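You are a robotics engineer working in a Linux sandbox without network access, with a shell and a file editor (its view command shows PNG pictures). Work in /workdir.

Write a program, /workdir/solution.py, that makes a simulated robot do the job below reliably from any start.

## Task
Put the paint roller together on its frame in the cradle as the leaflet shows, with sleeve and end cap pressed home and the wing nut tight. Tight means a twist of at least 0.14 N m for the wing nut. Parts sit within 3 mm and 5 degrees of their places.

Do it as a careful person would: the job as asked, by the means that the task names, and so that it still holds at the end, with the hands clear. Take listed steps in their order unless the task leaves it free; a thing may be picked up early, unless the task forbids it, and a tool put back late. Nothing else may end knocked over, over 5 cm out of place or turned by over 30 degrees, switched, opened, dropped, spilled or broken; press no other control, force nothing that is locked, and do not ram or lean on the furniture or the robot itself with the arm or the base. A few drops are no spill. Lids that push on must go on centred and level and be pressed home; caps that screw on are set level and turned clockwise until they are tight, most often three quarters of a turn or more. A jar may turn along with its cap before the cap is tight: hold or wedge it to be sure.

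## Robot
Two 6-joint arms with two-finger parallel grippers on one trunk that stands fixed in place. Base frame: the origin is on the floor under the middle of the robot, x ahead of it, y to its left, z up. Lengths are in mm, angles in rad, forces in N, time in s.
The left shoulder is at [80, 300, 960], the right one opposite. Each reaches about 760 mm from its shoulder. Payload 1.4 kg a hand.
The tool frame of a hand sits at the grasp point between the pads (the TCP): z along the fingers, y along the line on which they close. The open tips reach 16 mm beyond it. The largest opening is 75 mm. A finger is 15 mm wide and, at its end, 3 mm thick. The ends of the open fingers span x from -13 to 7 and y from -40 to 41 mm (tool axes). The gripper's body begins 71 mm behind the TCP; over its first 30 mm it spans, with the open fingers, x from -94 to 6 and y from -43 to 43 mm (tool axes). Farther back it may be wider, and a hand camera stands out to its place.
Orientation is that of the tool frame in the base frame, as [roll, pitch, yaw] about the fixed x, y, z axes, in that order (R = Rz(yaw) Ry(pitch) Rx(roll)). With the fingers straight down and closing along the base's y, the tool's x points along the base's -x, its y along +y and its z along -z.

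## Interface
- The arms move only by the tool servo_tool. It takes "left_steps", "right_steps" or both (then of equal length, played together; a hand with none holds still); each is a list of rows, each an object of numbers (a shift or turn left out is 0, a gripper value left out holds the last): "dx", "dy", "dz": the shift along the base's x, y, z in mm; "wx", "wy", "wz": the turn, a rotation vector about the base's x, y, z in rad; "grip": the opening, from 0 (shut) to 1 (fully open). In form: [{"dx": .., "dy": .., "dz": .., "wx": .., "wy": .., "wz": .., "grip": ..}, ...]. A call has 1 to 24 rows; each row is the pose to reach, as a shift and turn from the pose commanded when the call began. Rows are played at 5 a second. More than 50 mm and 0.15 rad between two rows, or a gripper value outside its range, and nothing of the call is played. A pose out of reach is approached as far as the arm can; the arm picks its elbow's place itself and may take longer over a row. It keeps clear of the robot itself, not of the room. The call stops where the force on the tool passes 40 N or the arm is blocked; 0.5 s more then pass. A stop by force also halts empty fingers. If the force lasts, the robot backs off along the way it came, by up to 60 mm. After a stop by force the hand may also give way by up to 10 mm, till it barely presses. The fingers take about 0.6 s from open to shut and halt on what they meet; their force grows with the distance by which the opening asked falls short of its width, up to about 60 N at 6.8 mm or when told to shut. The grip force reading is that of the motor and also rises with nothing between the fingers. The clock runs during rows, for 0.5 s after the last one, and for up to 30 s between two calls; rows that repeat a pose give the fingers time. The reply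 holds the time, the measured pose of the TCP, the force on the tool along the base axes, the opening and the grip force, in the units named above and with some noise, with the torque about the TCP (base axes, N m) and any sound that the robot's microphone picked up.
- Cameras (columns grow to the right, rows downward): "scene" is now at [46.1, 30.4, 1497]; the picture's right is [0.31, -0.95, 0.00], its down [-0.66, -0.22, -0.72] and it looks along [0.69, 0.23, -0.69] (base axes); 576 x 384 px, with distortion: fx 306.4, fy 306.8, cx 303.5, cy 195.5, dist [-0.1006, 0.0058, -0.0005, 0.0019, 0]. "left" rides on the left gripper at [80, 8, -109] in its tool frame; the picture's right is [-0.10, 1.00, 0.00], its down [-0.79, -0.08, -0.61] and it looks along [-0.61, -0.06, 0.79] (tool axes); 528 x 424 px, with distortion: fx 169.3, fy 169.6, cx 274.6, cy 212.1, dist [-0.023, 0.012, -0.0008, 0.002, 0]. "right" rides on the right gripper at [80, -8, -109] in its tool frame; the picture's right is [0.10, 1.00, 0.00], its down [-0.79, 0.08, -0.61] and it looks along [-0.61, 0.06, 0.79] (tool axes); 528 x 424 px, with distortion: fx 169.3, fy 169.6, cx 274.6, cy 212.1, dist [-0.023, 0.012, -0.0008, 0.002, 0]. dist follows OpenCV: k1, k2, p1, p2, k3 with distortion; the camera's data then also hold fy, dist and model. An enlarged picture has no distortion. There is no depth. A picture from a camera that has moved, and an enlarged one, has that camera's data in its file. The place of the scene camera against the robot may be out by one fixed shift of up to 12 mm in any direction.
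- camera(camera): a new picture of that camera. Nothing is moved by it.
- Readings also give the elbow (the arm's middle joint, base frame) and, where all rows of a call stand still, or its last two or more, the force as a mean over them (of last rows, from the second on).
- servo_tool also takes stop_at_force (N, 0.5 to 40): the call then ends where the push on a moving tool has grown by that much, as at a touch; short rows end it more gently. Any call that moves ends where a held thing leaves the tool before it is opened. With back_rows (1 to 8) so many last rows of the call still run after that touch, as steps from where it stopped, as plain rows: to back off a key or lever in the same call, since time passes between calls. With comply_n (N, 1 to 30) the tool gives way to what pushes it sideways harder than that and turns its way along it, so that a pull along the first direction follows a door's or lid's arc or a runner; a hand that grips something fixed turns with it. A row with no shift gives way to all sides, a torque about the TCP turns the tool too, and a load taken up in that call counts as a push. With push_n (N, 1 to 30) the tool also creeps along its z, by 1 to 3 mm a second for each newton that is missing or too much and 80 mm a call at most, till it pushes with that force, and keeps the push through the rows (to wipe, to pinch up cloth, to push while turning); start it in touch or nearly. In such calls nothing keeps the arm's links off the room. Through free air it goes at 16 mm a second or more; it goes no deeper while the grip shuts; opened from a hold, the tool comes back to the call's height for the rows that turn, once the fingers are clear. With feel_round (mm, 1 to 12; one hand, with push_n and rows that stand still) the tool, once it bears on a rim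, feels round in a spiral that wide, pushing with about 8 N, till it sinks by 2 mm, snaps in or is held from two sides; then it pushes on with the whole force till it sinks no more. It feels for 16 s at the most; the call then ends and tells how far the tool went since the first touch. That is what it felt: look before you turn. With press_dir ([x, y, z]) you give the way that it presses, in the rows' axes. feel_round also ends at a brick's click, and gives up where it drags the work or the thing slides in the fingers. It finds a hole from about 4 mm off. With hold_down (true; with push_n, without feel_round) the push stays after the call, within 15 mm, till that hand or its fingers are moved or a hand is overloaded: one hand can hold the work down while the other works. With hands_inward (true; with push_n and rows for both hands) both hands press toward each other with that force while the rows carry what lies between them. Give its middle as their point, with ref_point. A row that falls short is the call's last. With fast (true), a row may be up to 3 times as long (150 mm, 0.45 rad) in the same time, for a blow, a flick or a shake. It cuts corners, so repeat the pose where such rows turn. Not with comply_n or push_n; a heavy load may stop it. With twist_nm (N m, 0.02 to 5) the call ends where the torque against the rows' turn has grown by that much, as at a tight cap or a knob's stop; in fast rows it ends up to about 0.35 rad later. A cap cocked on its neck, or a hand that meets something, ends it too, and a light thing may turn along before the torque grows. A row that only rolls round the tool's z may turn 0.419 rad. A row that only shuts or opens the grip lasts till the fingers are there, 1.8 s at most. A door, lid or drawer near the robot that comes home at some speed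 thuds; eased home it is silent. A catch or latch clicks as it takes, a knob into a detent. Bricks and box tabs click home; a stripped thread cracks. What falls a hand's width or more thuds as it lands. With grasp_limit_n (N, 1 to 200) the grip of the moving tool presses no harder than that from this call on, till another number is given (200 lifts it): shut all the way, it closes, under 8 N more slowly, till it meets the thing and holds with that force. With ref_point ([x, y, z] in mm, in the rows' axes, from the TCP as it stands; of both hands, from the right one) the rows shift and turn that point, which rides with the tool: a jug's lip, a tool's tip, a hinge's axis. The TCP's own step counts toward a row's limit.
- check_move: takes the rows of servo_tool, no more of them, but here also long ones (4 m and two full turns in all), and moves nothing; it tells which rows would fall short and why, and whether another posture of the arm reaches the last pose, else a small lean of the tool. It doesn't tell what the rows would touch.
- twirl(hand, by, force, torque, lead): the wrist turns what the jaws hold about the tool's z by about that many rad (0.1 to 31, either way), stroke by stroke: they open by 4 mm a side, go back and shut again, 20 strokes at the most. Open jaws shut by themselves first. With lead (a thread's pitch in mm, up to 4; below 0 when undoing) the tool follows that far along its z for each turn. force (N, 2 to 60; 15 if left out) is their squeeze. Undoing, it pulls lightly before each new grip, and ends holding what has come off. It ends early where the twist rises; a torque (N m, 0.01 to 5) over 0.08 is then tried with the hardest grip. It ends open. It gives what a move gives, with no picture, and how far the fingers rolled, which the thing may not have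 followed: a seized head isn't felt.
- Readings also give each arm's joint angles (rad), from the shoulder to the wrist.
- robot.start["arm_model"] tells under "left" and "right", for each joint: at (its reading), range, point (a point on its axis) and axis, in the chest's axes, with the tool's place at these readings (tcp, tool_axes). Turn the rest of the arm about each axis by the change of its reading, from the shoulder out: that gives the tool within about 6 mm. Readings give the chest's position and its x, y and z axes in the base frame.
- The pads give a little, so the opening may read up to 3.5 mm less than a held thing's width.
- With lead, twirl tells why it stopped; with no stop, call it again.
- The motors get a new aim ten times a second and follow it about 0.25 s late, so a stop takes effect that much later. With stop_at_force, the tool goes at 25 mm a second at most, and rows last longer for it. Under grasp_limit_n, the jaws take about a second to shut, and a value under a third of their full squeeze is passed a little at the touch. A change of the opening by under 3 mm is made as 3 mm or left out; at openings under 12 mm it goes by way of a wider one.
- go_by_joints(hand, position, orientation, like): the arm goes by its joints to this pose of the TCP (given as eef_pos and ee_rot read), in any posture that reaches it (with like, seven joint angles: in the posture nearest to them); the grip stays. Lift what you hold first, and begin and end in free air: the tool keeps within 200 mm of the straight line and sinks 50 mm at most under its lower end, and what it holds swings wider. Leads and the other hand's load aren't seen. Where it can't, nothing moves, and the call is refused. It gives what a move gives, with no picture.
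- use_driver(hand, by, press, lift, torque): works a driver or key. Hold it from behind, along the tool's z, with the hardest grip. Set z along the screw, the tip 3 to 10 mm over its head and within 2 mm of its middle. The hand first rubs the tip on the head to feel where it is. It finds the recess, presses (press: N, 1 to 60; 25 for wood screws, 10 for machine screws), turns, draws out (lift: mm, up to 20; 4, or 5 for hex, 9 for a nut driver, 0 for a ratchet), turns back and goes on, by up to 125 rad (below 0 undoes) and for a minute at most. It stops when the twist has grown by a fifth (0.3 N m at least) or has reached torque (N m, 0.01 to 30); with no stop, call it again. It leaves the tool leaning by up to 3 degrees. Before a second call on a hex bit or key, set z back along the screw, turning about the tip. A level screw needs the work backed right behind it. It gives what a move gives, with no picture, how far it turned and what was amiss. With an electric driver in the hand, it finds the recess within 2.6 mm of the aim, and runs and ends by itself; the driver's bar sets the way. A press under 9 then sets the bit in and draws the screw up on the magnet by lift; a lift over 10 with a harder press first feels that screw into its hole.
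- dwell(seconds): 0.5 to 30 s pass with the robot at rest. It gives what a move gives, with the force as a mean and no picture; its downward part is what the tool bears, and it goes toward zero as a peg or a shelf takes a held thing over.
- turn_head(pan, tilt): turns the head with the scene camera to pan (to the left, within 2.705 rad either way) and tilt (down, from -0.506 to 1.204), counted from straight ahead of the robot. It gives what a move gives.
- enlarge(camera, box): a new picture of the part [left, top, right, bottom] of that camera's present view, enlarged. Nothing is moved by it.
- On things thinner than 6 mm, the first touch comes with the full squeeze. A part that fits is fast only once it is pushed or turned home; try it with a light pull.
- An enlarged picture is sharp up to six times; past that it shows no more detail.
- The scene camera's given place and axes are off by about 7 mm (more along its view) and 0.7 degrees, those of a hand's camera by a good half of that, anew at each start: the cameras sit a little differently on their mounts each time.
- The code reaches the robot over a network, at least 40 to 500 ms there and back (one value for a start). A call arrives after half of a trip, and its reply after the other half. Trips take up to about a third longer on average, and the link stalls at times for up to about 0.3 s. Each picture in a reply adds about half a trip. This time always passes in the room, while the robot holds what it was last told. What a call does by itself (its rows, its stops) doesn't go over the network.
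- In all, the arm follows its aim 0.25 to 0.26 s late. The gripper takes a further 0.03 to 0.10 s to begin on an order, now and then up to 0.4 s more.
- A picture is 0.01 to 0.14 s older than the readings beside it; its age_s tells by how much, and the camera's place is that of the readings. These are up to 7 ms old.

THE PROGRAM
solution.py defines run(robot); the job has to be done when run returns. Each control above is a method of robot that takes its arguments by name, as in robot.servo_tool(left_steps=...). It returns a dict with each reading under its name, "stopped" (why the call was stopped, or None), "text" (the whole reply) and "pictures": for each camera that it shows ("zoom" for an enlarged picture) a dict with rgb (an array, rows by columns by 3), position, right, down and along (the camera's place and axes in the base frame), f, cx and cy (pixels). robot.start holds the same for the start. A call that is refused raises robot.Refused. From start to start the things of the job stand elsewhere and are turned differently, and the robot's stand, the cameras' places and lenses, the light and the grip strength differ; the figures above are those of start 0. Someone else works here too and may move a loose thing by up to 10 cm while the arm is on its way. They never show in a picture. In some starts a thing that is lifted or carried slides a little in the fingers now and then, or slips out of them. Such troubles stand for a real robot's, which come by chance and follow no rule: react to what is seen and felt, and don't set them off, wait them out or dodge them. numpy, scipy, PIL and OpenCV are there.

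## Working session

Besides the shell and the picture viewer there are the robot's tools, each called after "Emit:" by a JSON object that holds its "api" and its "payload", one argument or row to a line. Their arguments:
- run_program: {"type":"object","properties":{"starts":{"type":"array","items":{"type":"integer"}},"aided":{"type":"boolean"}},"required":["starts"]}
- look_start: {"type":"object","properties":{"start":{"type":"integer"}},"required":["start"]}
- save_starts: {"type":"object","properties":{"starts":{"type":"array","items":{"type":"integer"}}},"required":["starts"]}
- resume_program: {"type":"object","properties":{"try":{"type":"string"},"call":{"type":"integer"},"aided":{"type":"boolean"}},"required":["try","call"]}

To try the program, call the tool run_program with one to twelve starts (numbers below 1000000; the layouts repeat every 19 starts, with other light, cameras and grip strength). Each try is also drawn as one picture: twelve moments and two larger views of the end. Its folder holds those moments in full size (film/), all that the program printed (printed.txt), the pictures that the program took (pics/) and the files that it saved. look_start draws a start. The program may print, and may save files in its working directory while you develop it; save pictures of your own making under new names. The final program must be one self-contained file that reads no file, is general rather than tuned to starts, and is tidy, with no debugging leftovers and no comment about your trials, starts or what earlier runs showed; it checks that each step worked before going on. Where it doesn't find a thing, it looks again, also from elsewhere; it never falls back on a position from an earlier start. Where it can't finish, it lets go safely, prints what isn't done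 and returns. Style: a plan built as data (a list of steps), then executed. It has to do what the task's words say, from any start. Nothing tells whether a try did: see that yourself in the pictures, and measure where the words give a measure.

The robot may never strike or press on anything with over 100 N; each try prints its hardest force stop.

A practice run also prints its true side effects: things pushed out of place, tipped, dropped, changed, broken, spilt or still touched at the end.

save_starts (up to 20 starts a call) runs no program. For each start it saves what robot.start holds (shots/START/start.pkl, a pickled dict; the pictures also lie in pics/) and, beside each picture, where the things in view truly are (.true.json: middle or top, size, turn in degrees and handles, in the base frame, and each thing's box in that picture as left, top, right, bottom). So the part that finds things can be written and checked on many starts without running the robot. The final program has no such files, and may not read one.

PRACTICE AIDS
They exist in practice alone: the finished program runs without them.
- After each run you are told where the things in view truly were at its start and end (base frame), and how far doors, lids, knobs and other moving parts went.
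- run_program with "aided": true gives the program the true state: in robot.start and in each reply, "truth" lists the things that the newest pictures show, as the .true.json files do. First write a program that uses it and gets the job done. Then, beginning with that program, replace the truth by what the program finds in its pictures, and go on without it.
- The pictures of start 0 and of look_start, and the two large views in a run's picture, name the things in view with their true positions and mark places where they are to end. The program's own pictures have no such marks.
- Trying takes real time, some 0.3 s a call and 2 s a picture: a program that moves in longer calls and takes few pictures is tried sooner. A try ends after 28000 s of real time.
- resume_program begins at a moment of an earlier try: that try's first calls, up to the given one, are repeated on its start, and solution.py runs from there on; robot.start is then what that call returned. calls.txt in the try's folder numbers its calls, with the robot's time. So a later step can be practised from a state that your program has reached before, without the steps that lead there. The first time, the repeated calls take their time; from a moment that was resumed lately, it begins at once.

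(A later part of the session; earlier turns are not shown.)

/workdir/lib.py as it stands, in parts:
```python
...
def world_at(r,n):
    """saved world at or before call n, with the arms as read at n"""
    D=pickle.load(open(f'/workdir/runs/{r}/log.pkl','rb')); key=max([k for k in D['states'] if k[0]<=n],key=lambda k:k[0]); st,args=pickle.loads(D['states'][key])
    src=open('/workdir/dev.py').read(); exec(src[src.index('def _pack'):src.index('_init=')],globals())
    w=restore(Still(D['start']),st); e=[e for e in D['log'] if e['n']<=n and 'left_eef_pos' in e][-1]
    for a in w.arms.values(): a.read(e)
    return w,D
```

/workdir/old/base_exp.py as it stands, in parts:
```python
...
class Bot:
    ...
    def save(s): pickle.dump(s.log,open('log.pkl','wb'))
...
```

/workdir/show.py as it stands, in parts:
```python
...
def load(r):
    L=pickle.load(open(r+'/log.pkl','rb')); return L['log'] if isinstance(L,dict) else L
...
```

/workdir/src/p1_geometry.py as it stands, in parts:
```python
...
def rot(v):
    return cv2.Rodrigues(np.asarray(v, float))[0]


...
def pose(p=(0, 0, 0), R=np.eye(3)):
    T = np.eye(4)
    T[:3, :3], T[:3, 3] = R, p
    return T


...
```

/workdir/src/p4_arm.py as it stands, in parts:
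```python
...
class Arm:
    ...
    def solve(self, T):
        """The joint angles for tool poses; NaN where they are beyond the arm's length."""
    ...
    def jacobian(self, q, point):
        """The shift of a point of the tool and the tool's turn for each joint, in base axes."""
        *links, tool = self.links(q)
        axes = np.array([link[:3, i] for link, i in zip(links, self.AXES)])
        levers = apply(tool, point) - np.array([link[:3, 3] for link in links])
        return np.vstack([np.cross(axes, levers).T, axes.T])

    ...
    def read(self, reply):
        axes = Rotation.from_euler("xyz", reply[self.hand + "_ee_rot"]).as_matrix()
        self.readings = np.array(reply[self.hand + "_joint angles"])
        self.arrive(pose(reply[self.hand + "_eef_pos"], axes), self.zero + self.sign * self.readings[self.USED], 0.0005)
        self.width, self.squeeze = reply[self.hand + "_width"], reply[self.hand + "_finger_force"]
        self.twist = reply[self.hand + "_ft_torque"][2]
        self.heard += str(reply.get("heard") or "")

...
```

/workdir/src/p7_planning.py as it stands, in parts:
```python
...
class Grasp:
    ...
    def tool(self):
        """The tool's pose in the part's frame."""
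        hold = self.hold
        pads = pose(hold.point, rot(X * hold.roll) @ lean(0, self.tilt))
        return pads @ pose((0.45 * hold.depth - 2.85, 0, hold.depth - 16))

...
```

```bash
cd /workdir && cat t25.py; sed -n '/PROUD/,$p' runs/044_start32/notes.txt | head -30; sed -n '/mount (wing nut/,$p' runs/044_start30/notes.txt | head -90
```

```text
from lib import *
run,n,hand=sys.argv[1],int(sys.argv[2]),sys.argv[3]
w,D=world_at(run,n); a=w.arms[hand]
for e in D['log']:
    if n-3<=e['n']<=n and 'left_eef_pos' in e: print(e['n'],e['name'],e[hand+'_eef_pos'],e[hand+'_force'],e[hand+'_ft_torque'],e[hand+'_width'],len(e['args'].get(hand+'_steps',[])))
print(a.q/DEG, w.place('axle')[:3,3], w.place(hand)[:3,3])
for i,(s,T) in enumerate(w.limbs(hand,a.q)):
  for p in (s.pieces if i==3 else [s.corners]):
    S=Solid(p,spacing=50) if i==3 else s
    pts=apply(T,S.dots(5)); print(i,[ (n,round(SOLIDS[n].gap(apply(inv(w.place(n)),pts)).min())) for n in SOLIDS if n in w.values], round(pts[:,2].min()))
[194 t341]    PROUD -0.16 [-0.26 -0.49 85.84] [-0.12 -0.34] truth tilt 180
[194 t341] > survey ()
[197 t350] > move_aside (end cap)
[197 t350]     choose = (r/24/32,T[429. 121. 826.],T[ 337. -172.  740.])
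[197 t350] > pick (end cap,r/24/32,T[429. 121. 826.])
[211 t383]    held [-0.5   0.19 -0.1   0.41  0.18  0.57] w 45.10
[211 t383] > set_down (end cap,T[ 337. -172.  740.])
[220 t399] > mount (sleeve)
[220 t399] > survey ()
[223 t402]     choose = (l/60/128,T[430. 121. 840.],T[377. 128. 768.])
[223 t402] > pick (sleeve,l/60/128,T[430. 121. 840.])
[223 t402] TROUBLE there is no clear way for the left arm
[223 t402] > recover ()
[223 t402] > mount (sleeve)
[223 t402] > survey ()
[224 t402]     choose = (l/60/128,T[430. 121. 840.],T[377. 128. 768.])
[224 t402] > pick (sleeve,l/60/128,T[430. 121. 840.])
[224 t402] TROUBLE there is no clear way for the left arm
[224 t402] > recover ()
[224 t402] > mount (sleeve)
[224 t402] > survey ()
[225 t402]     choose = (l/60/128,T[430. 121. 840.],T[377. 128. 768.])
[225 t402] > pick (sleeve,l/60/128,T[430. 121. 840.])
[225 t402] TROUBLE there is no clear way for the left arm
[225 t402] > recover ()
[225 t402] > mount (sleeve)
[225 t402] > survey ()
[226 t402]     choose = (l/60/128,T[431. 121. 840.],T[377. 128. 768.])
[226 t402] > pick (sleeve,l/60/128,T[431. 121. 840.])
[226 t402] TROUBLE there is no clear way for the left arm
[397 t562] > mount (wing nut)
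[397 t562] > survey ()
[400 t572]     choose = (r/14.5/64,T[539. -62. 749.],None)
[400 t572] > pick (wing nut,r/14.5/64,T[539. -62. 749.])
[421 t598]    held [ 0.11 -0.67 -0.65 -2.55  0.65  0.18] w 38.60
[421 t598] > thread (wing nut)
[421 t598] TROUBLE there is no clear way for the right arm
[421 t598] > recover ()
[423 t604] > put_back (wing nut)
[424 t604] > set_down (wing nut,T[460.  -1. 749.])
[436 t636] > mount (wing nut)
[436 t636] > survey ()
[438 t636]     choose = (r/14.5/88,T[459.  -2. 749.],None)
[438 t636] > pick (wing nut,r/14.5/88,T[459.  -2. 749.])
[451 t658]    held [-1.59  0.43 -1.21  1.34 -1.15  0.5 ] w 38.60
[451 t658] > thread (wing nut)
[452 t664] STOP stopped in row 24 (right hand): the arm was blocked; the commanded pose is now the measured one
[452 t664] TROUBLE stopped in row 24 (right hand): the arm was blocked; the commanded pose is now the measured one
[452 t664] > recover ()
[453 t666] > put_back (wing nut)
[454 t666] > set_down (wing nut,T[451.  -6. 749.])
[465 t688] > mount (wing nut)
[465 t688] > survey ()
[467 t688]     choose = (r/14.5/92,T[451.  -7. 749.],None)
[467 t688] > pick (wing nut,r/14.5/92,T[451.  -7. 749.])
[485 t715] STOP stopped in row 6 (right hand): the held thing left the tool; the commanded pose is now the measured one
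[485 t715] TROUBLE stopped in row 6 (right hand): the held thing left the tool; the commanded pose is now the measured one
[485 t715] > recover ()
[490 t726] > mount (wing nut)
[490 t726] > survey ()
[492 t726]     choose = (l/14.5/44,T[445.  -4. 740.],None)
[492 t726] > pick (wing nut,l/14.5/44,T[445.  -4. 740.])
[514 t755]    held [ 1.4  -0.08  0.39 -0.7  -2.37  0.05] w 38.60
[514 t755] > thread (wing nut)
[514 t755] TROUBLE the hold on the wing nut doesn't suit the axle
[514 t755] > recover ()
[515 t757] > put_back (wing nut)
[516 t757] > set_down (wing nut,T[451.   4. 740.])
[526 t777] > mount (wing nut)
[526 t777] > survey ()
[528 t777]     choose = (l/14.5/44,T[446.   5. 740.],None)
[528 t777] > pick (wing nut,l/14.5/44,T[446.   5. 740.])
[539 t794]    held [ 3.13  0.19 -1.33  0.02 -2.92  1.41] w 38.60
[539 t794] > thread (wing nut)
[539 t794] TROUBLE the hold on the wing nut doesn't suit the axle
[539 t794] > recover ()
[540 t796] > put_back (wing nut)
[541 t796] > set_down (wing nut,T[451.   4. 740.])
```

```bash
cd /workdir && sed -n '/tighten/,$p' runs/044_start34/notes.txt | head -60; sed -n '/mount (bush/,/mount (wing/p' runs/044_start19/notes.txt
```

```text
[647 t941] > tighten ()
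[647 t941]     swivel = (left,1.57,-1.66,0.52)
[656 t963]    stroke 20>-70 F15 tz 0.03 turned 89 h 6.2 w 39.00 yaw 111
[663 t979]    stroke 21>-85 F15 tz 0.08 turned 104 h 4.9 w 16.80 yaw 7
[669 t991]    stroke 7>-70 F15 tz 0.08 turned 73 h 5.3 w 38.60 yaw 114
[675 t1006]    stroke 24>-85 F15 tz 0.04 turned 108 h 4.2 w 16.40 yaw 6
[681 t1020]    stroke 6>-70 F15 tz 0.06 turned 75 h 4.6 w 38.60 yaw 111
[687 t1034]    stroke 21>-85 F15 tz 0.09 turned 103 h 3.9 w 16.40 yaw 8
[692 t1046]    stroke 8>-70 F15 tz 0.06 turned 77 h 4.2 w 38.60 yaw 112
[698 t1061]    stroke 22>-85 F15 tz 0.06 turned 105 h 3.2 w 16.80 yaw 7
[703 t1073]    stroke 7>-70 F15 tz 0.05 turned 74 h 3.5 w 39.00 yaw 113
[709 t1087]    stroke 23>-85 F15 tz 0.02 turned 106 h 2.0 w 16.80 yaw 7
[714 t1099]    stroke 7>-70 F15 tz 0.04 turned 73 h 2.8 w 39.00 yaw 114
[720 t1113]    stroke 24>-85 F15 tz 0.08 turned 107 h 1.9 w 16.80 yaw 7
[725 t1126]    stroke 7>-70 F15 tz 0.04 turned 74 h 2.2 w 39.00 yaw 113
[732 t1141]    stroke 23>-85 F15 tz 0.05 turned 107 h 0.9 w 16.80 yaw 7
[737 t1153]    stroke 7>-70 F15 tz 0.04 turned 74 h 1.4 w 39.00 yaw 113
[743 t1167]    stroke 23>-85 F15 tz 0.03 turned 105 h 0.7 w 16.80 yaw 8
[748 t1179]    stroke 8>-70 F15 tz 0.07 turned 76 h 1.1 w 39.00 yaw 112
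[754 t1194]    stroke 22>-85 F15 tz 0.04 turned 104 h 0.1 w 16.80 yaw 8
[760 t1207]    stroke 8>-70 F15 tz 0.08 turned 75 h 0.4 w 39.00 yaw 112
[766 t1222]    stroke 22>-85 F15 tz 0.06 turned 106 h -0.8 w 16.80 yaw 7
[771 t1233]    stroke 7>-70 F15 tz 0.1 turned 72 h -0.4 w 39.00 yaw 115
[778 t1249]    stroke 25>-85 F15 tz 0.04 turned 107 h -0.9 w 16.80 yaw 7
[783 t1260]    stroke 7>-70 F15 tz 0.05 turned 74 h -1.1 w 39.40 yaw 113
[790 t1276]    stroke 23>-85 F15 tz 0.22 turned 84 h -1.4 w 17.20 yaw 29
[795 t1290] STOP stopped in row 11 (left hand): the held thing left the tool; the commanded pose is now the measured one
[797 t1291]    stroke 29>-70 F15 tz -0.11 turned -2 h -1.4 w 20.70 yaw 31
[803 t1301]    stroke -70>-95 F20 tz 0.29 turned 10 h -0.9 w 17.20 yaw 21
[813 t1316]    stroke -70>-95 F20 tz 0.29 turned 1 h -1.2 w 17.20 yaw 20
[823 t1333]    stroke 30>20 F40 tz 0.03 turned -84 h -0.7 w 0.00 yaw 104
[832 t1348]    stroke -25>-50 F20 tz 3.73 turned 87 h -1.8 w 0.00 yaw 17
[841 t1364]    stroke 30>17 F40 tz 0.03 turned -19 h -0.4 w 0.00 yaw 37
[842 t1369] STOP stopped in row 15 (left hand): the force on the tool passed its limit at 69 N (the readings are from after the stop); the commanded pose is now the measured one
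[842 t1369] TROUBLE stopped in row 15 (left hand): the force on the tool passed its limit at 69 N (the readings are from after the stop); the commanded pose is now the measured one
[842 t1369] > recover ()
[845 t1377] > tighten ()
[845 t1377]     swivel = (left,1.57,-1.75,0.52)
[847 t1382]   unseen stack left
[848 t1382]   unseen stack left
[849 t1382]   unseen stack scene
[849 t1382] TROUBLE the wing nut isn't seen on the axle
[849 t1382] > recover ()
[850 t1389] > tighten ()
[850 t1389] > mount (wing nut)
[850 t1389] > survey ()
[862 t1389]   unseen stack scene
[862 t1389] > search (wing nut)
[934 t1580] TROUBLE the wing nut isn't seen
[934 t1580] > recover ()
[934 t1580] > tighten ()
[934 t1580] > mount (wing nut)
[934 t1580] > survey ()
[939 t1580] TROUBLE no hand can get at the wing nut
[939 t1580] > recover ()
[939 t1580] > tighten ()
[939 t1580] > mount (wing nut)
[939 t1580] > survey ()
[951 t1580]   unseen stack scene
[951 t1580] > search (wing nut)
[406 t635] > mount (bush)
[406 t635] > survey ()
[409 t647]     choose = (l/10/48,T[ 493. -106.  740.],None)
[409 t647] > pick (bush,l/10/48,T[ 493. -106.  740.])
[420 t666]    held [-0.18  0.    0.36 -0.55  0.35 -0.3 ] w 20.90
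[420 t666] > thread (bush)
[425 t676]    at [  0.52  -2.79 224.83] lean [0.37 0.46] w 20.90
[427 t680]   unseen bush left
[428 t680]    at [ -0.27  -0.48 187.93] lean [-4.97  1.53] w 20.90
[440 t696]    at [  1.15   2.27 196.94] lean [-6.69  1.83] w 20.90
[443 t699]    at [  0.32  -0.14 196.79] lean [-6.42  2.8 ] w 20.90
[446 t703]    at [  0.01  -0.09 178.6 ] lean [-5.    2.45] w 20.90
[447 t707]     thread = (left,right)
[447 t707] > leave (bush)
[450 t708] TROUBLE the bush isn't down on the axle
[450 t708] > recover ()
[452 t719] > mount (bush)
[452 t719] > survey ()
[464 t719]     measure = 1.01
[465 t719]     measure = 0.64
[465 t719] > mount (wing nut)
```

```bash
cd /workdir && python3 show.py 'runs/044_start34' '790-849' v/m1.png 4 0.7; python3 - <<'E'
from show import load
for e in load('runs/044_start34'):
    if 790<e['n']<846 and 'left_eef_pos' in e: print(e['n'],e['name'],len(e['args'].get('left_steps',[])),e['left_eef_pos'],e['left_force'],e['left_ft_torque'],e['left_width'],e['left_finger_force'])
E
```

```text
791 servo_tool 21 [597.5, -54.9, 954.0] [-4.9, 3.9, -0.3] [0.03, -0.02, -0.03] 61.6 0.0
792 servo_tool 3 [598.2, -55.8, 951.3] [2.5, -1.2, -0.6] [0.01, 0.03, -0.02] 61.6 0.0
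793 servo_tool 6 [599.1, -56.8, 950.5] [2.3, -2.5, 0.1] [0.02, 0.01, 0.04] 39.0 6.9
794 servo_tool 6 [599.2, -57.1, 950.6] [2.9, -3.1, 1.5] [0.08, 0.03, 0.09] 38.6 12.9
795 servo_tool 18 [593.6, -53.6, 950.5] [-0.6, -0.7, 0.6] [0.02, 0.02, -0.11] 20.7 14.8
796 servo_tool 2 [595.2, -51.2, 950.6] [0.0, 0.5, -0.5] [-0.03, -0.01, 0.0] 62.0 0.1
798 servo_tool 9 [594.8, -47.6, 958.9] [-3.5, 1.2, 0.8] [0.0, -0.07, -0.01] 62.0 0.1
799 servo_tool 6 [596.4, -46.9, 957.9] [2.3, -1.1, 0.2] [-0.02, 0.04, -0.03] 30.0 0.1
800 servo_tool 6 [596.6, -46.8, 957.5] [1.0, 0.4, 0.0] [0.04, 0.0, -0.03] 16.8 19.7
801 servo_tool 7 [598.7, -47.1, 950.6] [-6.0, 0.5, 0.5] [-0.13, -0.13, 0.29] 17.2 21.4
802 servo_tool 2 [598.3, -46.5, 943.4] [2.2, -0.8, -0.5] [0.0, 0.02, 0.02] 61.6 0.1
804 servo_tool 6 [600.3, -45.5, 945.3] [4.8, -1.1, -1.5] [0.04, 0.08, 0.0] 61.6 0.0
805 servo_tool 3 [602.0, -44.5, 950.9] [3.0, 0.1, -0.3] [-0.04, -0.06, 0.01] 61.6 0.0
806 servo_tool 3 [602.7, -45.3, 955.0] [2.4, -0.8, 0.0] [-0.03, 0.01, -0.05] 61.6 0.2
807 servo_tool 3 [602.6, -44.9, 957.4] [0.7, -0.4, -0.7] [0.0, -0.06, -0.02] 61.6 0.1
808 servo_tool 3 [600.8, -44.7, 953.7] [1.6, -0.9, -1.0] [-0.03, -0.01, 0.0] 61.6 0.1
809 servo_tool 6 [600.8, -42.8, 948.6] [1.5, -0.9, -0.5] [0.03, -0.01, -0.07] 30.4 0.1
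810 servo_tool 6 [596.6, -44.9, 949.1] [2.5, -1.5, 0.4] [0.05, 0.04, -0.09] 16.8 19.4
811 servo_tool 7 [598.6, -46.6, 943.4] [-6.2, -0.1, 0.2] [0.01, -0.22, 0.29] 17.2 21.6
812 servo_tool 2 [598.8, -46.0, 936.8] [3.9, -0.9, -0.7] [0.02, 0.01, -0.07] 62.0 0.0
814 servo_tool 22 [599.6, -52.7, 957.0] [-4.5, 5.6, 0.9] [0.03, 0.02, -0.01] 62.0 0.0
815 servo_tool 3 [600.9, -52.1, 962.5] [-3.5, 4.0, 0.8] [0.02, 0.01, -0.04] 62.0 0.0
816 servo_tool 3 [602.3, -51.3, 971.6] [-5.3, 5.4, 0.9] [0.02, 0.01, 0.01] 62.0 0.0
817 servo_tool 3 [602.7, -51.8, 982.6] [-4.6, 5.9, 0.7] [0.01, 0.0, -0.04] 62.0 0.0
818 servo_tool 3 [602.0, -50.1, 979.9] [-3.4, 3.9, 0.3] [0.02, 0.0, -0.04] 62.0 0.0
819 servo_tool 6 [602.0, -48.9, 989.9] [-2.4, 2.2, 0.0] [0.0, -0.01, 0.02] 0.0 12.1
820 servo_tool 6 [602.0, -48.1, 1002.0] [-3.1, 2.1, -0.4] [-0.02, -0.03, -0.03] 0.0 12.5
821 servo_tool 6 [598.0, -53.4, 956.8] [2.1, -3.9, 0.0] [0.02, 0.05, 0.03] 0.0 12.2
822 servo_tool 2 [597.7, -54.1, 956.4] [-2.6, 1.6, -1.4] [-0.1, -0.09, 0.02] 5.1 0.0
824 servo_tool 10 [594.4, -52.0, 965.3] [-5.2, -1.1, 0.9] [-0.18, -0.02, 0.8] 2.0 0.0
825 servo_tool 3 [593.5, -52.5, 964.7] [-4.2, -0.5, -0.2] [-0.15, -0.01, 0.48] 2.3 0.0
826 servo_tool 3 [592.2, -52.6, 964.7] [-1.4, -0.9, -0.1] [-0.11, -0.08, 0.46] 2.7 0.0
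827 servo_tool 3 [593.9, -53.5, 964.6] [-5.4, -0.4, 0.4] [0.01, 0.06, 0.53] 3.1 0.0
828 servo_tool 3 [593.4, -53.3, 964.7] [-1.1, -1.4, 0.0] [-0.1, -0.05, 0.5] 3.1 0.1
829 servo_tool 6 [593.3, -52.3, 964.8] [0.4, 1.0, -0.5] [-0.02, 0.05, 0.0] 0.0 35.6
830 servo_tool 8 [598.2, -50.0, 962.6] [-19.5, -0.9, 2.9] [-0.22, -0.01, 3.73] 0.0 31.5
831 servo_tool 3 [597.4, -51.5, 964.3] [-12.5, 0.0, 3.2] [0.08, 0.2, 2.06] 0.0 0.1
833 servo_tool 14 [597.0, -58.2, 957.3] [-3.0, 2.5, 2.0] [0.14, 0.07, -0.11] 9.4 0.0
834 servo_tool 3 [597.7, -57.9, 958.2] [-4.0, 2.6, -0.8] [-0.02, 0.03, -0.03] 9.4 0.1
835 servo_tool 3 [598.7, -59.0, 957.4] [-3.6, 3.7, -1.2] [-0.1, -0.04, -0.11] 9.8 0.0
836 servo_tool 3 [599.6, -59.6, 958.0] [-4.4, 3.0, 0.0] [-0.01, 0.0, -0.08] 9.8 0.1
837 servo_tool 3 [600.4, -60.8, 958.0] [3.2, -4.5, 2.3] [0.13, 0.18, -0.15] 9.8 0.0
838 servo_tool 6 [600.5, -60.2, 969.2] [-4.0, 4.5, 0.7] [-0.03, -0.01, -0.01] 0.0 39.2
839 servo_tool 5 [599.6, -50.9, 949.6] [2.5, -2.9, 0.0] [0.01, 0.0, 0.03] 0.0 39.3
840 servo_tool 2 [601.1, -53.3, 956.5] [0.3, -0.8, 0.7] [-0.01, 0.01, 0.11] 2.3 0.0
842 servo_tool 17 [600.8, -48.3, 964.5] [-21.2, 4.6, 4.6] [0.45, 0.15, 2.97] 0.0 0.0
843 servo_tool 6 [602.4, -49.1, 971.1] [-5.0, -5.9, -9.4] [-1.01, -1.33, 2.64] 0.0 0.2
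844 go_by_joints 0 [602.4, -49.9, 967.0] [-8.9, 1.2, 1.8] [0.16, -0.25, 1.36] 0.0 0.1
845 servo_tool 23 [228.9, 321.6, 1011.5] [1.3, -1.3, 1.1] [-0.04, -0.05, 0.0] 0.0 0.0
```

View /workdir/v/m1.png

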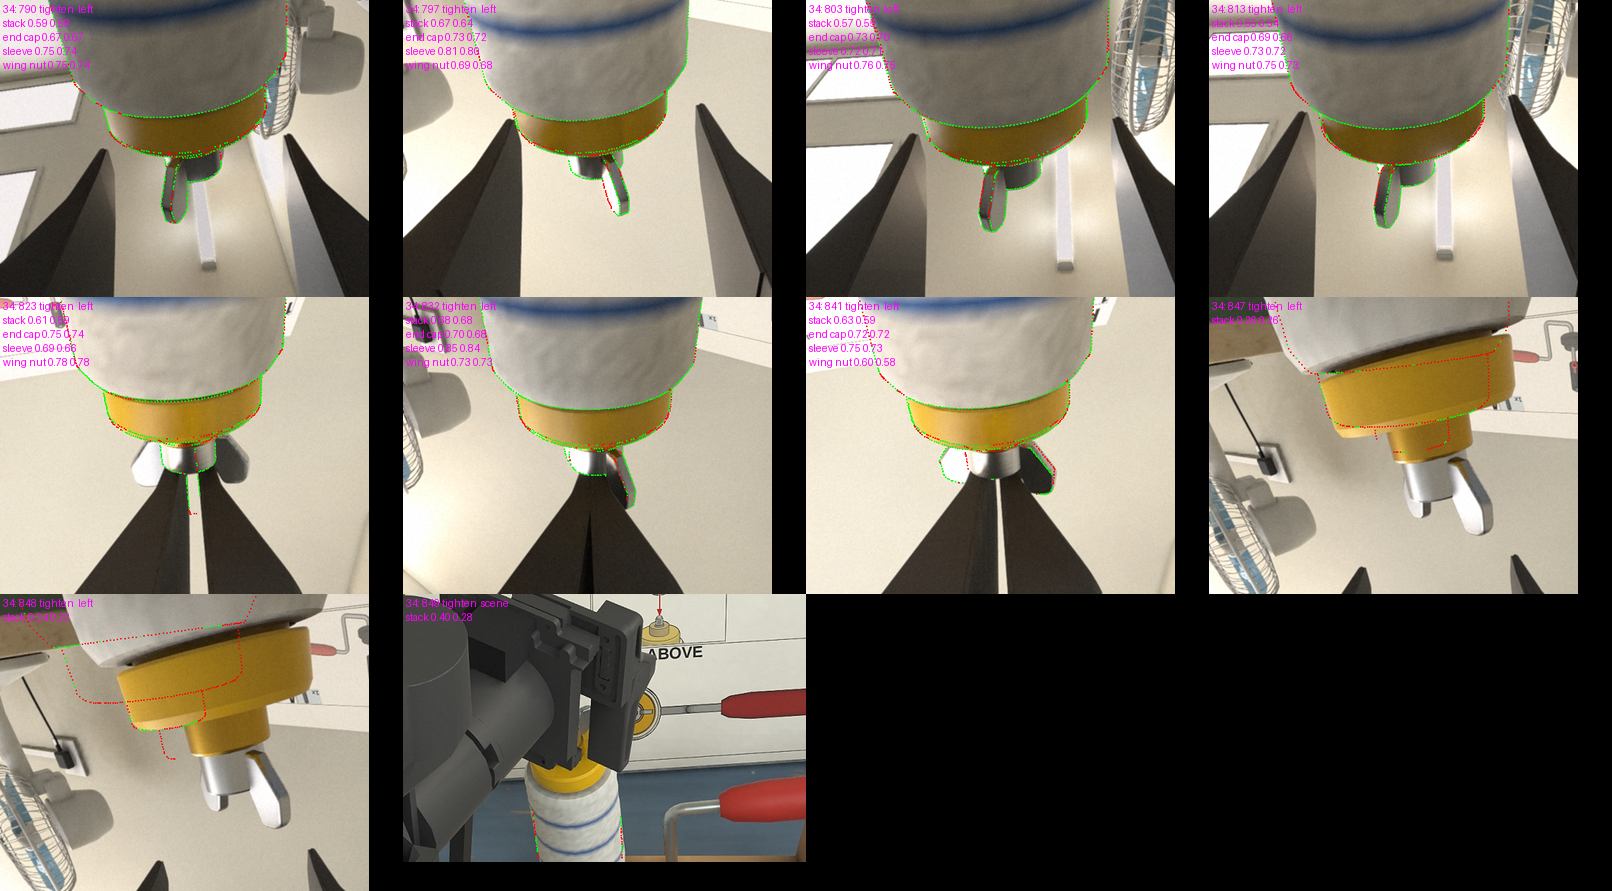

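```bash
cd /workdir && for s in 19 21 28 29; do echo == $s; grep swivel runs/044_start$s/notes.txt; grep -E "stroke|STOP" runs/044_start$s/notes.txt | tail -6; done; grep -h "stroke" runs/024_*/notes.txt | grep -v F15 | head -30
```

```text
== 19
[589 t965]     swivel = (left,1.57,-1.40,0.79)
[718 t1280]    stroke 36>-70 F15 tz 0.05 turned 106 h -0.3 w 3.10 yaw 21
[724 t1294]    stroke 21>-55 F15 tz 0.05 turned 75 h 0.3 w 39.10 yaw 126
[730 t1310]    stroke 36>-70 F15 tz 0.08 turned 104 h -1.1 w 16.70 yaw 22
[736 t1324]    stroke 22>-55 F15 tz 0.05 turned 75 h -0.5 w 39.10 yaw 127
[743 t1341]    stroke 37>-70 F15 tz 1.75 turned 91 h -1.2 w 8.50 yaw 36
[753 t1357]    stroke -55>-80 F20 tz 0.52 turned 0 h -0.9 w 17.10 yaw 36
== 21
[433 t638]     swivel = (left,1.40,-1.66,0.61)
[552 t917]    stroke 25>-80 F15 tz 0.08 turned 104 h -1.1 w 16.80 yaw 12
[558 t930]    stroke 12>-65 F15 tz 0.03 turned 76 h -1.1 w 39.10 yaw 116
[564 t944]    stroke 26>-80 F15 tz 0.08 turned 104 h -1.8 w 16.80 yaw 11
[570 t958]    stroke 11>-65 F15 tz 0.04 turned 76 h -1.7 w 39.10 yaw 115
[576 t972]    stroke 25>-80 F15 tz 0.31 turned 81 h -1.5 w 17.40 yaw 34
[585 t985]    stroke -70>-95 F20 tz 0.97 turned 4 h -1.3 w 20.30 yaw 30
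== 28
[479 t689]     swivel = (left,1.40,-1.40,0.87)
[621 t1015]    stroke 28>-50 F15 tz 0.09 turned 76 h -0.3 w 39.20 yaw 132
[627 t1029]    stroke 42>-65 F15 tz 0.23 turned 87 h -0.8 w 16.70 yaw 45
[631 t1042] STOP stopped in row 11 (left hand): the held thing left the tool; the commanded pose is now the measured one
[633 t1043]    stroke 45>-50 F15 tz -0.13 turned -4 h -1.0 w 17.30 yaw 50
[639 t1053]    stroke -55>-80 F20 tz 0.81 turned 13 h -0.7 w 17.80 yaw 37
[646 t1064]    stroke -55>-80 F20 tz 0.76 turned -0 h -0.5 w 17.80 yaw 37
== 29
[521 t824]     swivel = (left,1.40,-1.40,0.87)
[659 t1153]    stroke 27>-50 F15 tz 0.06 turned 78 h -0.3 w 39.20 yaw 130
[665 t1168]    stroke 40>-65 F15 tz 0.24 turned 82 h -0.7 w 17.20 yaw 47
[669 t1181] STOP stopped in row 12 (left hand): the held thing left the tool; the commanded pose is now the measured one
[671 t1182]    stroke 47>-50 F15 tz 0.01 turned -2 h -0.6 w 17.20 yaw 49
[678 t1195]    stroke -55>-80 F20 tz 0.9 turned 9 h -0.4 w 17.20 yaw 40
[685 t1206]    stroke -55>-80 F20 tz 0.89 turned 2 h -0.2 w 18.60 yaw 38
[546 t941]    stroke 37>12 F20 tz 0.7 turned 1 h -0.6 w 34.60 yaw 165
[672 t1162]    stroke 48>23 F20 tz 0.76 turned 34 h -1.6 w 23.60 yaw 160
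[678 t1171]    stroke 29>4 F20 tz 0.5 turned -1 h -1.5 w 26.40 yaw 161
[767 t1129]    stroke -60>-85 F20 tz 0.59 turned 1 h -0.7 w 17.20 yaw 30
```

```bash
cd /workdir && cat > t30.py <<'E'
from lib import *
import glob
rows=[]
for r in sorted(glob.glob('runs/044_*')):
    w,D=world_at(r.split('/')[1],0); prev={}; paim={}
    for e in D['log']:
        if 'left_eef_pos' not in e: continue
        for hand,arm in w.arms.items():
            arm.read(e); q=arm.q.copy()
            if e['name']=='servo_tool' and hand+'_steps' in e['args'] and hand in paim:
                R=e['args'][hand+'_steps']
                if len(R) in(3,4,5) and 'grip' not in R[0] and not e['args'].get('fast') and R[-1]==R[-2]:
                    S=arm.tool(paim[hand]); A=np.array([arm.solve(pose(S[:3,3]+[x['dx'],x['dy'],x['dz']],rot([x['wx'],x['wy'],x['wz']])@S[:3,:3])) for x in R])-prev[hand]
                    k=A[np.argmax(np.abs(A).sum(1))]; lev=arm.jacobian(prev[hand],-100*Z)[2]
                    if len(R)==3: rows.append(np.r_[int(r[-2:]),hand=='left',e['n'],k*1e3,A[-1]*2e3,(q-prev[hand])*1e3,lev,prev[hand]])
            prev[hand]=q
            if e['name']=='servo_tool': paim[hand]=e['aim'][hand]
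            if e['name']=='go_by_joints' and e['args']['hand']==hand: paim.pop(hand,None)
rows=np.array(rows); np.save('jogs.npy',rows); print(rows.shape)
E
python3 t30.py && python3 - <<'E'
import numpy as np
np.set_printoptions(precision=2,suppress=True,linewidth=170)
R=np.load('/workdir/jogs.npy'); K,S,M,L,Q=[R[:,3+6*i:9+6*i] for i in range(5)]
for j in range(6):
  for sg in(-1,1):
    m=(sg*K[:,j]>2)&(sg*S[:,j]>0.6); k,s,mv=sg*K[m,j],sg*S[m,j],sg*M[m,j]
    print('J',j,sg,'n',m.sum(),'need pct',np.percentile(k-1.5*s,[10,50,90]),'stuck',(mv<0.5).mean().round(2),end=' | ')
    for a,b in((0,2),(2,4),(4,8),(8,16),(16,50)):
        n=(s>a)&(s<=b)
        if n.sum()>4: print(f'{a}-{b}:',n.sum(),np.percentile(mv[n]-s[n],[10,50,90]).round(1),end=' ')
    print()
E
```

```text
Traceback (most recent call last):
  File "/workdir/t30.py", line 5, in <module>
    w,D=world_at(r.split('/')[1],0); prev={}; paim={}
        ~~~~~~~~^^^^^^^^^^^^^^^^^^^
  File "/workdir/lib.py", line 27, in world_at
    w=restore(Still(D['start']),st); e=[e for e in D['log'] if e['n']<=n and 'left_eef_pos' in e][-1]
                                       ~~~~~~~~~~~~~~~~~~~~~~~~~~~~~~~~~~~~~~~~~~~~~~~~~~~~~~~~~~^^^^
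IndexError: list index out of range
```

```bash
cd /workdir && sed -i "s/r.split('\/')\[1\],0)/r.split('\/')[1],3)/" t30.py && python3 t30.py && cat > t31.py <<'E'
import numpy as np
np.set_printoptions(precision=2,suppress=True,linewidth=170)
R=np.load('/workdir/jogs.npy'); K,S,M,L,Q=[R[:,3+6*i:9+6*i] for i in range(5)]
for j in range(6):
  for sg in(-1,1):
    m=(sg*K[:,j]>2)&(sg*S[:,j]>0.6); k,s,mv=sg*K[m,j],sg*S[m,j],sg*M[m,j]
    print('J',j,sg,'n',m.sum(),'need pct',np.percentile(k-1.5*s,[10,50,90]).round(),'stuck',(mv<0.5).mean().round(2),end=' | ')
    for a,b in((0,2),(2,4),(4,8),(8,16),(16,50)):
        n=(s>a)&(s<=b)
        if n.sum()>4: print(f'{a}-{b}:',n.sum(),np.percentile(mv[n]-s[n],[10,50,90]).round(),end=' ')
    print()
E
python3 t31.py
```

```text
(1299, 33)
J 0 -1 n 34 need pct [-1. 10. 17.] stuck 0.44 | 2-4: 6 [-5. -3. -0.] 4-8: 23 [-7. -4. -3.] 
J 0 1 n 17 need pct [-78.   8.  10.] stuck 0.12 | 4-8: 8 [-6. -4. -2.] 
J 1 -1 n 206 need pct [27. 43. 53.] stuck 0.4 | 0-2: 13 [-2. -2.  1.] 2-4: 90 [-4. -2.  5.] 4-8: 73 [-6. -4.  8.] 8-16: 20 [-13.  -4.  10.] 
J 1 1 n 491 need pct [24. 32. 43.] stuck 0.13 | 2-4: 78 [-4. -2.  3.] 4-8: 158 [-6. -3.  6.] 8-16: 192 [-8. -1. 10.] 16-50: 62 [ 1.  6. 13.] 
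J 2 -1 n 162 need pct [-8. 21. 41.] stuck 0.41 | 2-4: 18 [-5. -2. 11.] 4-8: 87 [-10.  -4.   7.] 8-16: 50 [-15.  -7.   6.] 16-50: 5 [-31. -16.  -9.] 
J 2 1 n 126 need pct [-5. 21. 37.] stuck 0.21 | 2-4: 16 [-3.  3. 11.] 4-8: 67 [-6.  2. 11.] 8-16: 33 [-56.  -6.   6.] 
J 3 -1 n 634 need pct [22. 30. 40.] stuck 0.13 | 0-2: 23 [-2.  1.  8.] 2-4: 123 [-3.  0.  7.] 4-8: 264 [-5. -0.  7.] 8-16: 179 [-9. -1.  7.] 16-50: 42 [-10.  -3.   5.] 
J 3 1 n 203 need pct [11. 24. 30.] stuck 0.17 | 0-2: 20 [-4.  1.  9.] 2-4: 64 [-3.  2. 11.] 4-8: 62 [-6.  1.  8.] 8-16: 26 [-14.   0.  18.] 16-50: 28 [-19.  -6.  14.] 
J 4 -1 n 423 need pct [14. 19. 25.] stuck 0.11 | 0-2: 63 [-2.  0.  3.] 2-4: 153 [-3.  0.  3.] 4-8: 148 [-5. -1.  3.] 8-16: 55 [-6. -2.  2.] 
J 4 1 n 499 need pct [14. 18. 24.] stuck 0.11 | 0-2: 82 [-1.  0.  3.] 2-4: 169 [-2.  0.  3.] 4-8: 185 [-5. -1.  2.] 8-16: 53 [-6. -3.  1.] 16-50: 8 [-28. -23. -12.] 
J 5 -1 n 466 need pct [15. 18. 22.] stuck 0.06 | 0-2: 71 [-1.  0.  3.] 2-4: 152 [-2.  0.  3.] 4-8: 146 [-3. -0.  2.] 8-16: 68 [-5. -2.  1.] 16-50: 26 [-25.  -5.  -0.] 
J 5 1 n 399 need pct [15. 19. 22.] stuck 0.06 | 0-2: 68 [-1.  1.  3.] 2-4: 120 [-2.  0.  3.] 4-8: 142 [-3. -0.  2.] 8-16: 59 [-4. -1.  2.] 16-50: 9 [-25. -17.  -4.] 
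```

```bash
cd /workdir && cat > t32.py <<'E'
import numpy as np,sys
from PIL import Image,ImageDraw
np.set_printoptions(precision=2,suppress=True,linewidth=170)
R=np.load('/workdir/jogs.npy'); K,S,M,L,Q=[R[:,3+6*i:9+6*i] for i in range(5)]
im=Image.new('RGB',(1600,1200),'white'); d=ImageDraw.Draw(im)
import colorsys
for p,(j,col) in enumerate([(1,L[:,1]),(2,L[:,2]),(3,L[:,3]),(4,L[:,3])]):
    ox,oy=400+800*(p%2),300+600*(p//2)
    d.line([ox-380,oy,ox+380,oy],fill='black'); d.line([ox,oy-280,ox,oy+280],fill='black'); d.text((ox-380,oy-280),f'J{j} lever {np.percentile(col,[5,95])}',fill='black')
    for t in range(-80,81,20): d.text((ox+4*t,oy+2),str(t),fill='black')
    for t in range(-40,41,10): d.text((ox+2,oy-6*t),str(t),fill='black')
    c=(col-np.percentile(col,5))/np.ptp(np.percentile(col,[5,95]))
    for k,m,cc in zip(K[:,j],M[:,j],np.clip(c,0,1)):
        if abs(k)<95 and abs(m)<45: d.ellipse([ox+4*k-2,oy-6*m-2,ox+4*k+2,oy-6*m+2],fill=tuple(int(220*x) for x in colorsys.hsv_to_rgb(.7*cc,1,1)))
im.save('v/m1.png')
E
python3 t32.py
```

```text
(no output)
```

View /workdir/v/m1.png

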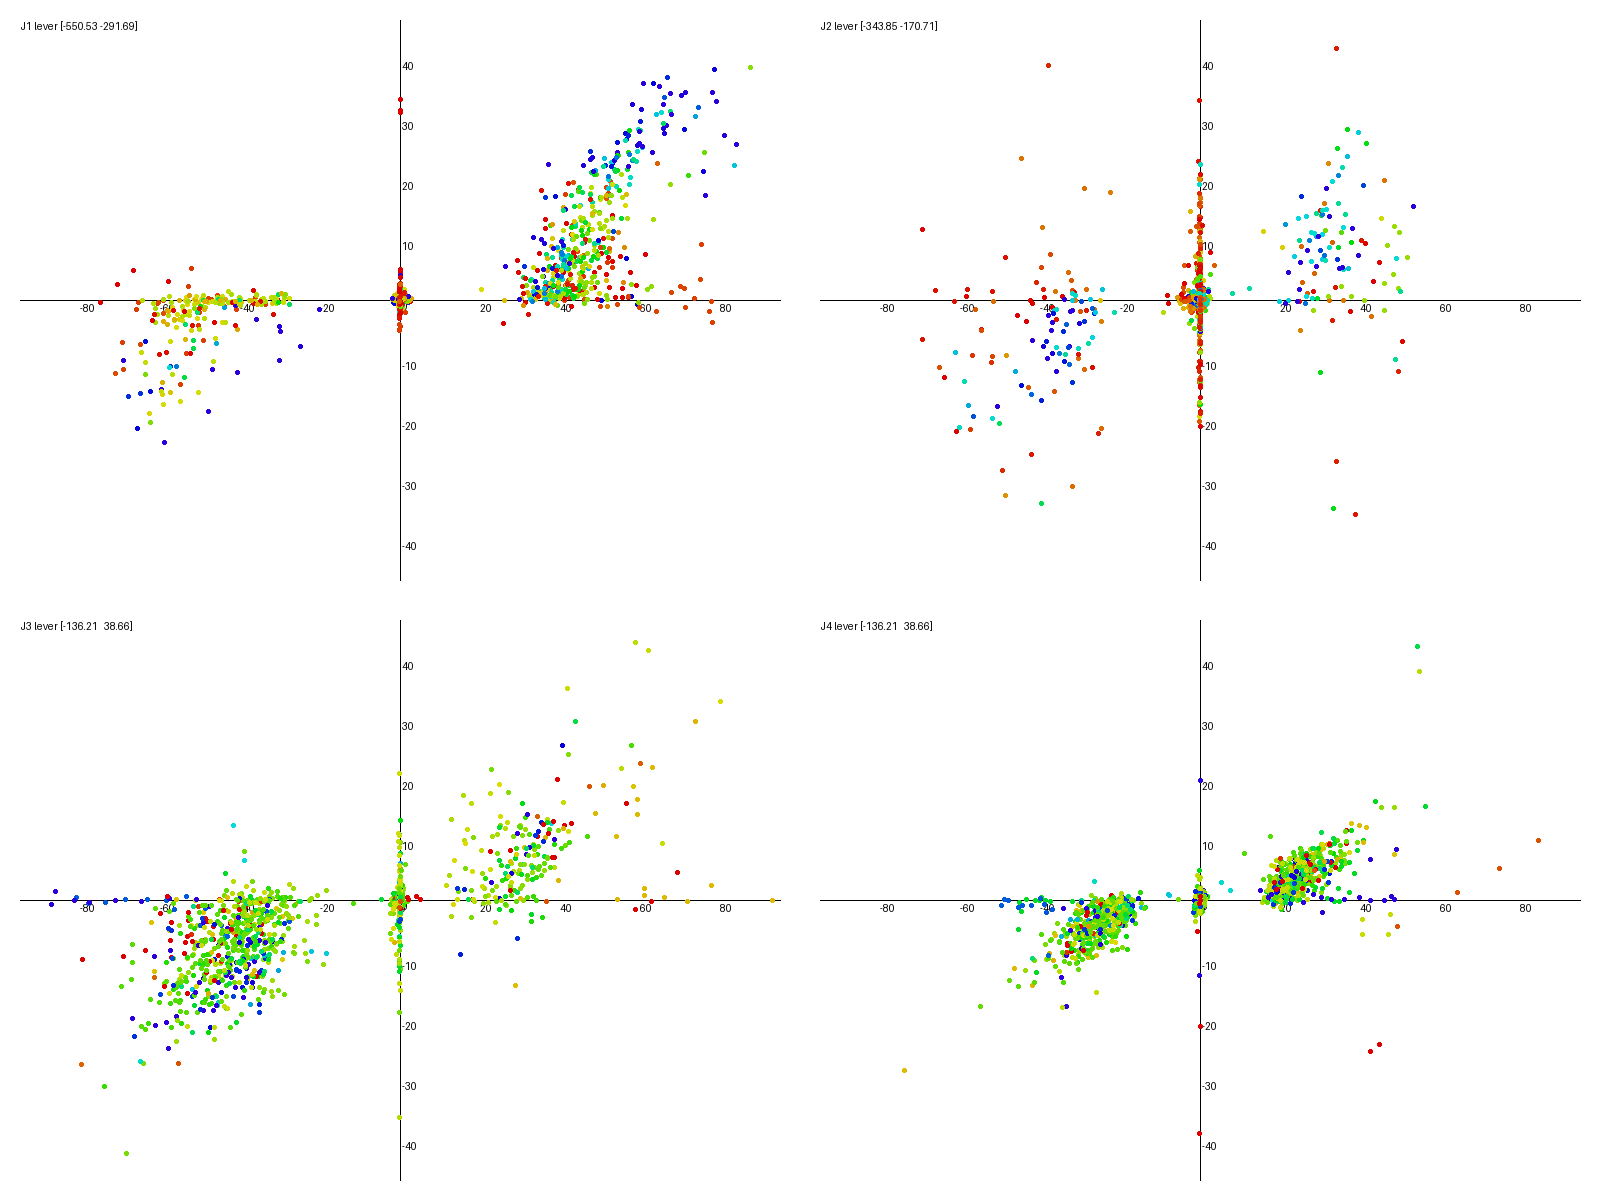

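```bash
cd /workdir && cat > t33.py <<'E'
import numpy as np,sys,itertools
np.set_printoptions(precision=0,suppress=True,linewidth=170)
R=np.load('/workdir/jogs.npy'); K,S,M,L,Q=[R[:,3+6*i:9+6*i] for i in range(5)]
bad=((np.abs(K)<3)&(np.abs(M)>8)).any(1)
for r,g in itertools.groupby(np.flatnonzero(bad),key=lambda i:(R[i,0],R[i,1],R[i,2]//25)):
    g=list(g); print(r[:2],R[g,2],'q',Q[g[0]]*57.3,'K',K[g[0]],'M',M[g[0]])
# slopes
for j in (1,3,4,5):
  for sg in (-1,1):
    m=(sg*K[:,j]>5)&(sg*M[:,j]>2)&~bad; grp=R[m,0]*2+R[m,1]; G=(grp[:,None]==np.unique(grp)).astype(float)
    A=np.c_[sg*K[m,j],sg*S[m,j],L[m,min(j,3)]/100,G]; c=np.linalg.lstsq(A,sg*M[m,j],rcond=None)[0]
    print(j,sg,m.sum(),'slope %.2f step %.2f lever %.2f'%tuple(c[:3]),'resid %.1f'%np.std(A@c-sg*M[m,j]),'now %.1f'%np.std(sg*M[m,j]-sg*S[m,j]))
E
python3 t33.py
```

```text
(np.float64(19.0), np.float64(1.0)) [53. 65. 66. 67. 70. 72.] q [-18.  51.  32.  47.   2.  -1.] K [  0. -41.  -0.   0.  24.  -0.] M [ 1. -2. -9.  5.  6.  0.]
(np.float64(19.0), np.float64(1.0)) [79. 80. 81. 87. 94. 95. 98.] q [-18.  52.  28.  52.   3.   0.] K [ -0.  45.  -0. -44.  -0. -19.] M [ -1.  18. -14.  -1.  -1.  -2.]
(np.float64(19.0), np.float64(1.0)) [100. 109.] q [-18.  52.  29.  51.   3.   1.] K [ -0.  -0.   0.  -0.  20. -30.] M [ 0.  0. -8.  1.  6. -6.]
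(np.float64(19.0), np.float64(1.0)) [350. 351. 354.] q [-18.  46.  40.  41.   4.  -0.] K [-0. 43.  0. 30. 18. -0.] M [ -2.  20. -10.  12.  -1.  -0.]
(np.float64(19.0), np.float64(1.0)) [431. 433.] q [-19.  50.  36.  45.   1.  -0.] K [  0. -65.  -0.   0. -20.   0.] M [ -0.  -7.  20. -11.  -2.  -0.]
(np.float64(19.0), np.float64(1.0)) [473.] q [-32.  64.  50.  22.  -0.  -2.] K [ 0. 46. -0.  0. 23.  0.] M [-0. -0. 11. -1.  2. -0.]
(np.float64(19.0), np.float64(0.0)) [547.] q [31. 67. 34. 75. -1. 94.] K [  0.  41.   0.  -0.  20. -46.] M [  0.  15. -17.  11.   2. -13.]
(np.float64(20.0), np.float64(1.0)) [52.] q [-22.  33.  61.  33.  -1.   4.] K [  0.  39.   0. -33. -21.  25.] M [ -0.   1.  14. -10.  -2.   7.]
(np.float64(20.0), np.float64(1.0)) [108. 112. 123. 124.] q [-22.  40.  40.  52.  -2.   3.] K [  0.  37.   0. -30.  23. -23.] M [ 0.  2.  9. -4.  0. -5.]
(np.float64(20.0), np.float64(1.0)) [125. 126. 131. 140. 142. 145. 146. 148.] q [-22.  39.  43.  50.  -2.   4.] K [  0. -54.  -0. -26.   0. -24.] M [ 1. -0. 12. -9.  2. -1.]
(np.float64(20.0), np.float64(1.0)) [209. 210.] q [-48.  64.  48.  16. -22. -16.] K [  0.  56.  -0. -32. -36.  -0.] M [  1.   0.  20. -15.  -6.  -1.]
(np.float64(21.0), np.float64(0.0)) [325.] q [32. 45. 43. 51.  2. -4.] K [  1. -57.  -2.  33.  32.   0.] M [  3. -15.  15.  -4.   9.   1.]
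(np.float64(24.0), np.float64(0.0)) [120.] q [24. 41. 43. 47. -1.  2.] K [ -0. -44.   0. -30.  -0. -24.] M [ 0.  0.  9. -1.  1. -2.]
(np.float64(24.0), np.float64(1.0)) [169. 171.] q [-12.  85.  31.  -8.  32. -90.] K [-14.   0.  -2.  59. -46.  48.] M [ -0.  -1.  11.  14. -11.  15.]
(np.float64(28.0), np.float64(1.0)) [379.] q [-16.  45.  39.  59.  -1.   1.] K [  0.  48.  -0.   0. -23.  19.] M [ -3.  18. -19.  13.  -6.   0.]
(np.float64(29.0), np.float64(1.0)) [169. 170.] q [ 9. 67. 38. 59. 27. 96.] K [  0.  75.   0. -44.   0.   0.] M [-1.  3. -9.  4.  1. -0.]
(np.float64(29.0), np.float64(1.0)) [181. 182. 187.] q [ 9. 67. 37. 59. 27. 95.] K [-0. -0. 50. -0. 35. -0.] M [  2.  -5.  11. -11.   6.  -0.]
(np.float64(29.0), np.float64(1.0)) [201.] q [ 22.  62.  66.  89.  55. -51.] K [  0.  84.  53. -67.   0. -32.] M [ -2.  22.  16. -20.  20.  -8.]
(np.float64(29.0), np.float64(1.0)) [329.] q [-15.  46.  44.  55.   0.  -2.] K [  0. -56.   0.  -0.  20.  23.] M [  2.  -5.   9. -12.   5.   6.]
(np.float64(32.0), np.float64(1.0)) [92. 93.] q [-36.  40.  41.  56.   4.  -3.] K [  0. -47.  -0.  -0.  24.   0.] M [  1. -10.  11.  -2.   2.   0.]
(np.float64(32.0), np.float64(1.0)) [136.] q [-44.  64.  58.  81. -39.  55.] K [-15.  -0.  27. -50.  -0. -27.] M [ -1.  -0.   8.  -8. -13.   0.]
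(np.float64(32.0), np.float64(0.0)) [203.] q [48. 48. 51. 50. -1.  2.] K [-0. 46.  0. -0. 22. 21.] M [ -0.  12. -14.   3.   3.   3.]
(np.float64(34.0), np.float64(1.0)) [54. 55. 63. 73. 74.] q [-33.  51.  33.  41.   2.  -1.] K [ 0. 35.  0. -0. 22.  0.] M [  1.  18. -16.  11.   7.  -0.]
(np.float64(34.0), np.float64(1.0)) [77. 80. 81. 85. 87. 90. 92. 93. 94. 95. 96.] q [-33.  52.  30.  43.   2.  -1.] K [  0.  36.  -0.  -0. -32.  44.] M [ -1.  13. -11.  10. -10.  14.]
(np.float64(34.0), np.float64(1.0)) [100. 102. 108. 121. 123.] q [-33.  54.  33.  40.   2.  -0.] K [ -0. -67.   0.  16.  -0.  23.] M [ -0.   5. -19.  17.   3.   1.]
(np.float64(34.0), np.float64(1.0)) [307. 309.] q [-25.  45.  55.  72.   1.   4.] K [ -0. -54.  -0.  15. -28.  32.] M [ -0. -13.  19.  -9.  -6.   8.]
(np.float64(34.0), np.float64(1.0)) [453. 455. 465. 470.] q [-33.  51.  32.  42.   2.  -1.] K [  0.  -0.   0. -46.  23.   0.] M [  2.   2.  11. -21.   7.   0.]
(np.float64(34.0), np.float64(1.0)) [484. 485.] q [-33.  49.  36.  39.   3.   1.] K [ -0.  -0.   0. -36.  -0.  21.] M [ -0.   0. -11.  -0.   0.   5.]
(np.float64(34.0), np.float64(1.0)) [808.] q [-21.  54.  70. -42.  48.  -5.] K [-13.  -0.   0.  37.  64.  25.] M [-1.  0.  9. -0.  1.  0.]
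(np.float64(34.0), np.float64(1.0)) [827. 828. 835. 836. 837.] q [-38.  46.  85. -48. -19.  -3.] K [ -0.  52. -57.  57.  -0.  80.] M [-10.   9. -22.  16. -39.  18.]
1 -1 66 slope 0.26 step 0.28 lever 2.66 resid 3.9 now 20.1
1 1 332 slope 0.40 step 0.69 lever 2.11 resid 4.3 now 5.8
3 -1 478 slope 0.26 step 0.26 lever 2.51 resid 4.2 now 11.2
3 1 136 slope 0.21 step 0.25 lever 1.97 resid 5.7 now 15.0
4 -1 283 slope 0.23 step 0.32 lever -0.03 resid 2.0 now 2.5
4 1 333 slope 0.08 step 0.29 lever -0.40 resid 1.9 now 6.6
5 -1 362 slope 0.31 step 0.24 lever -0.09 resid 1.7 now 6.9
5 1 302 slope 0.12 step 0.31 lever 0.45 resid 2.1 now 4.6
```

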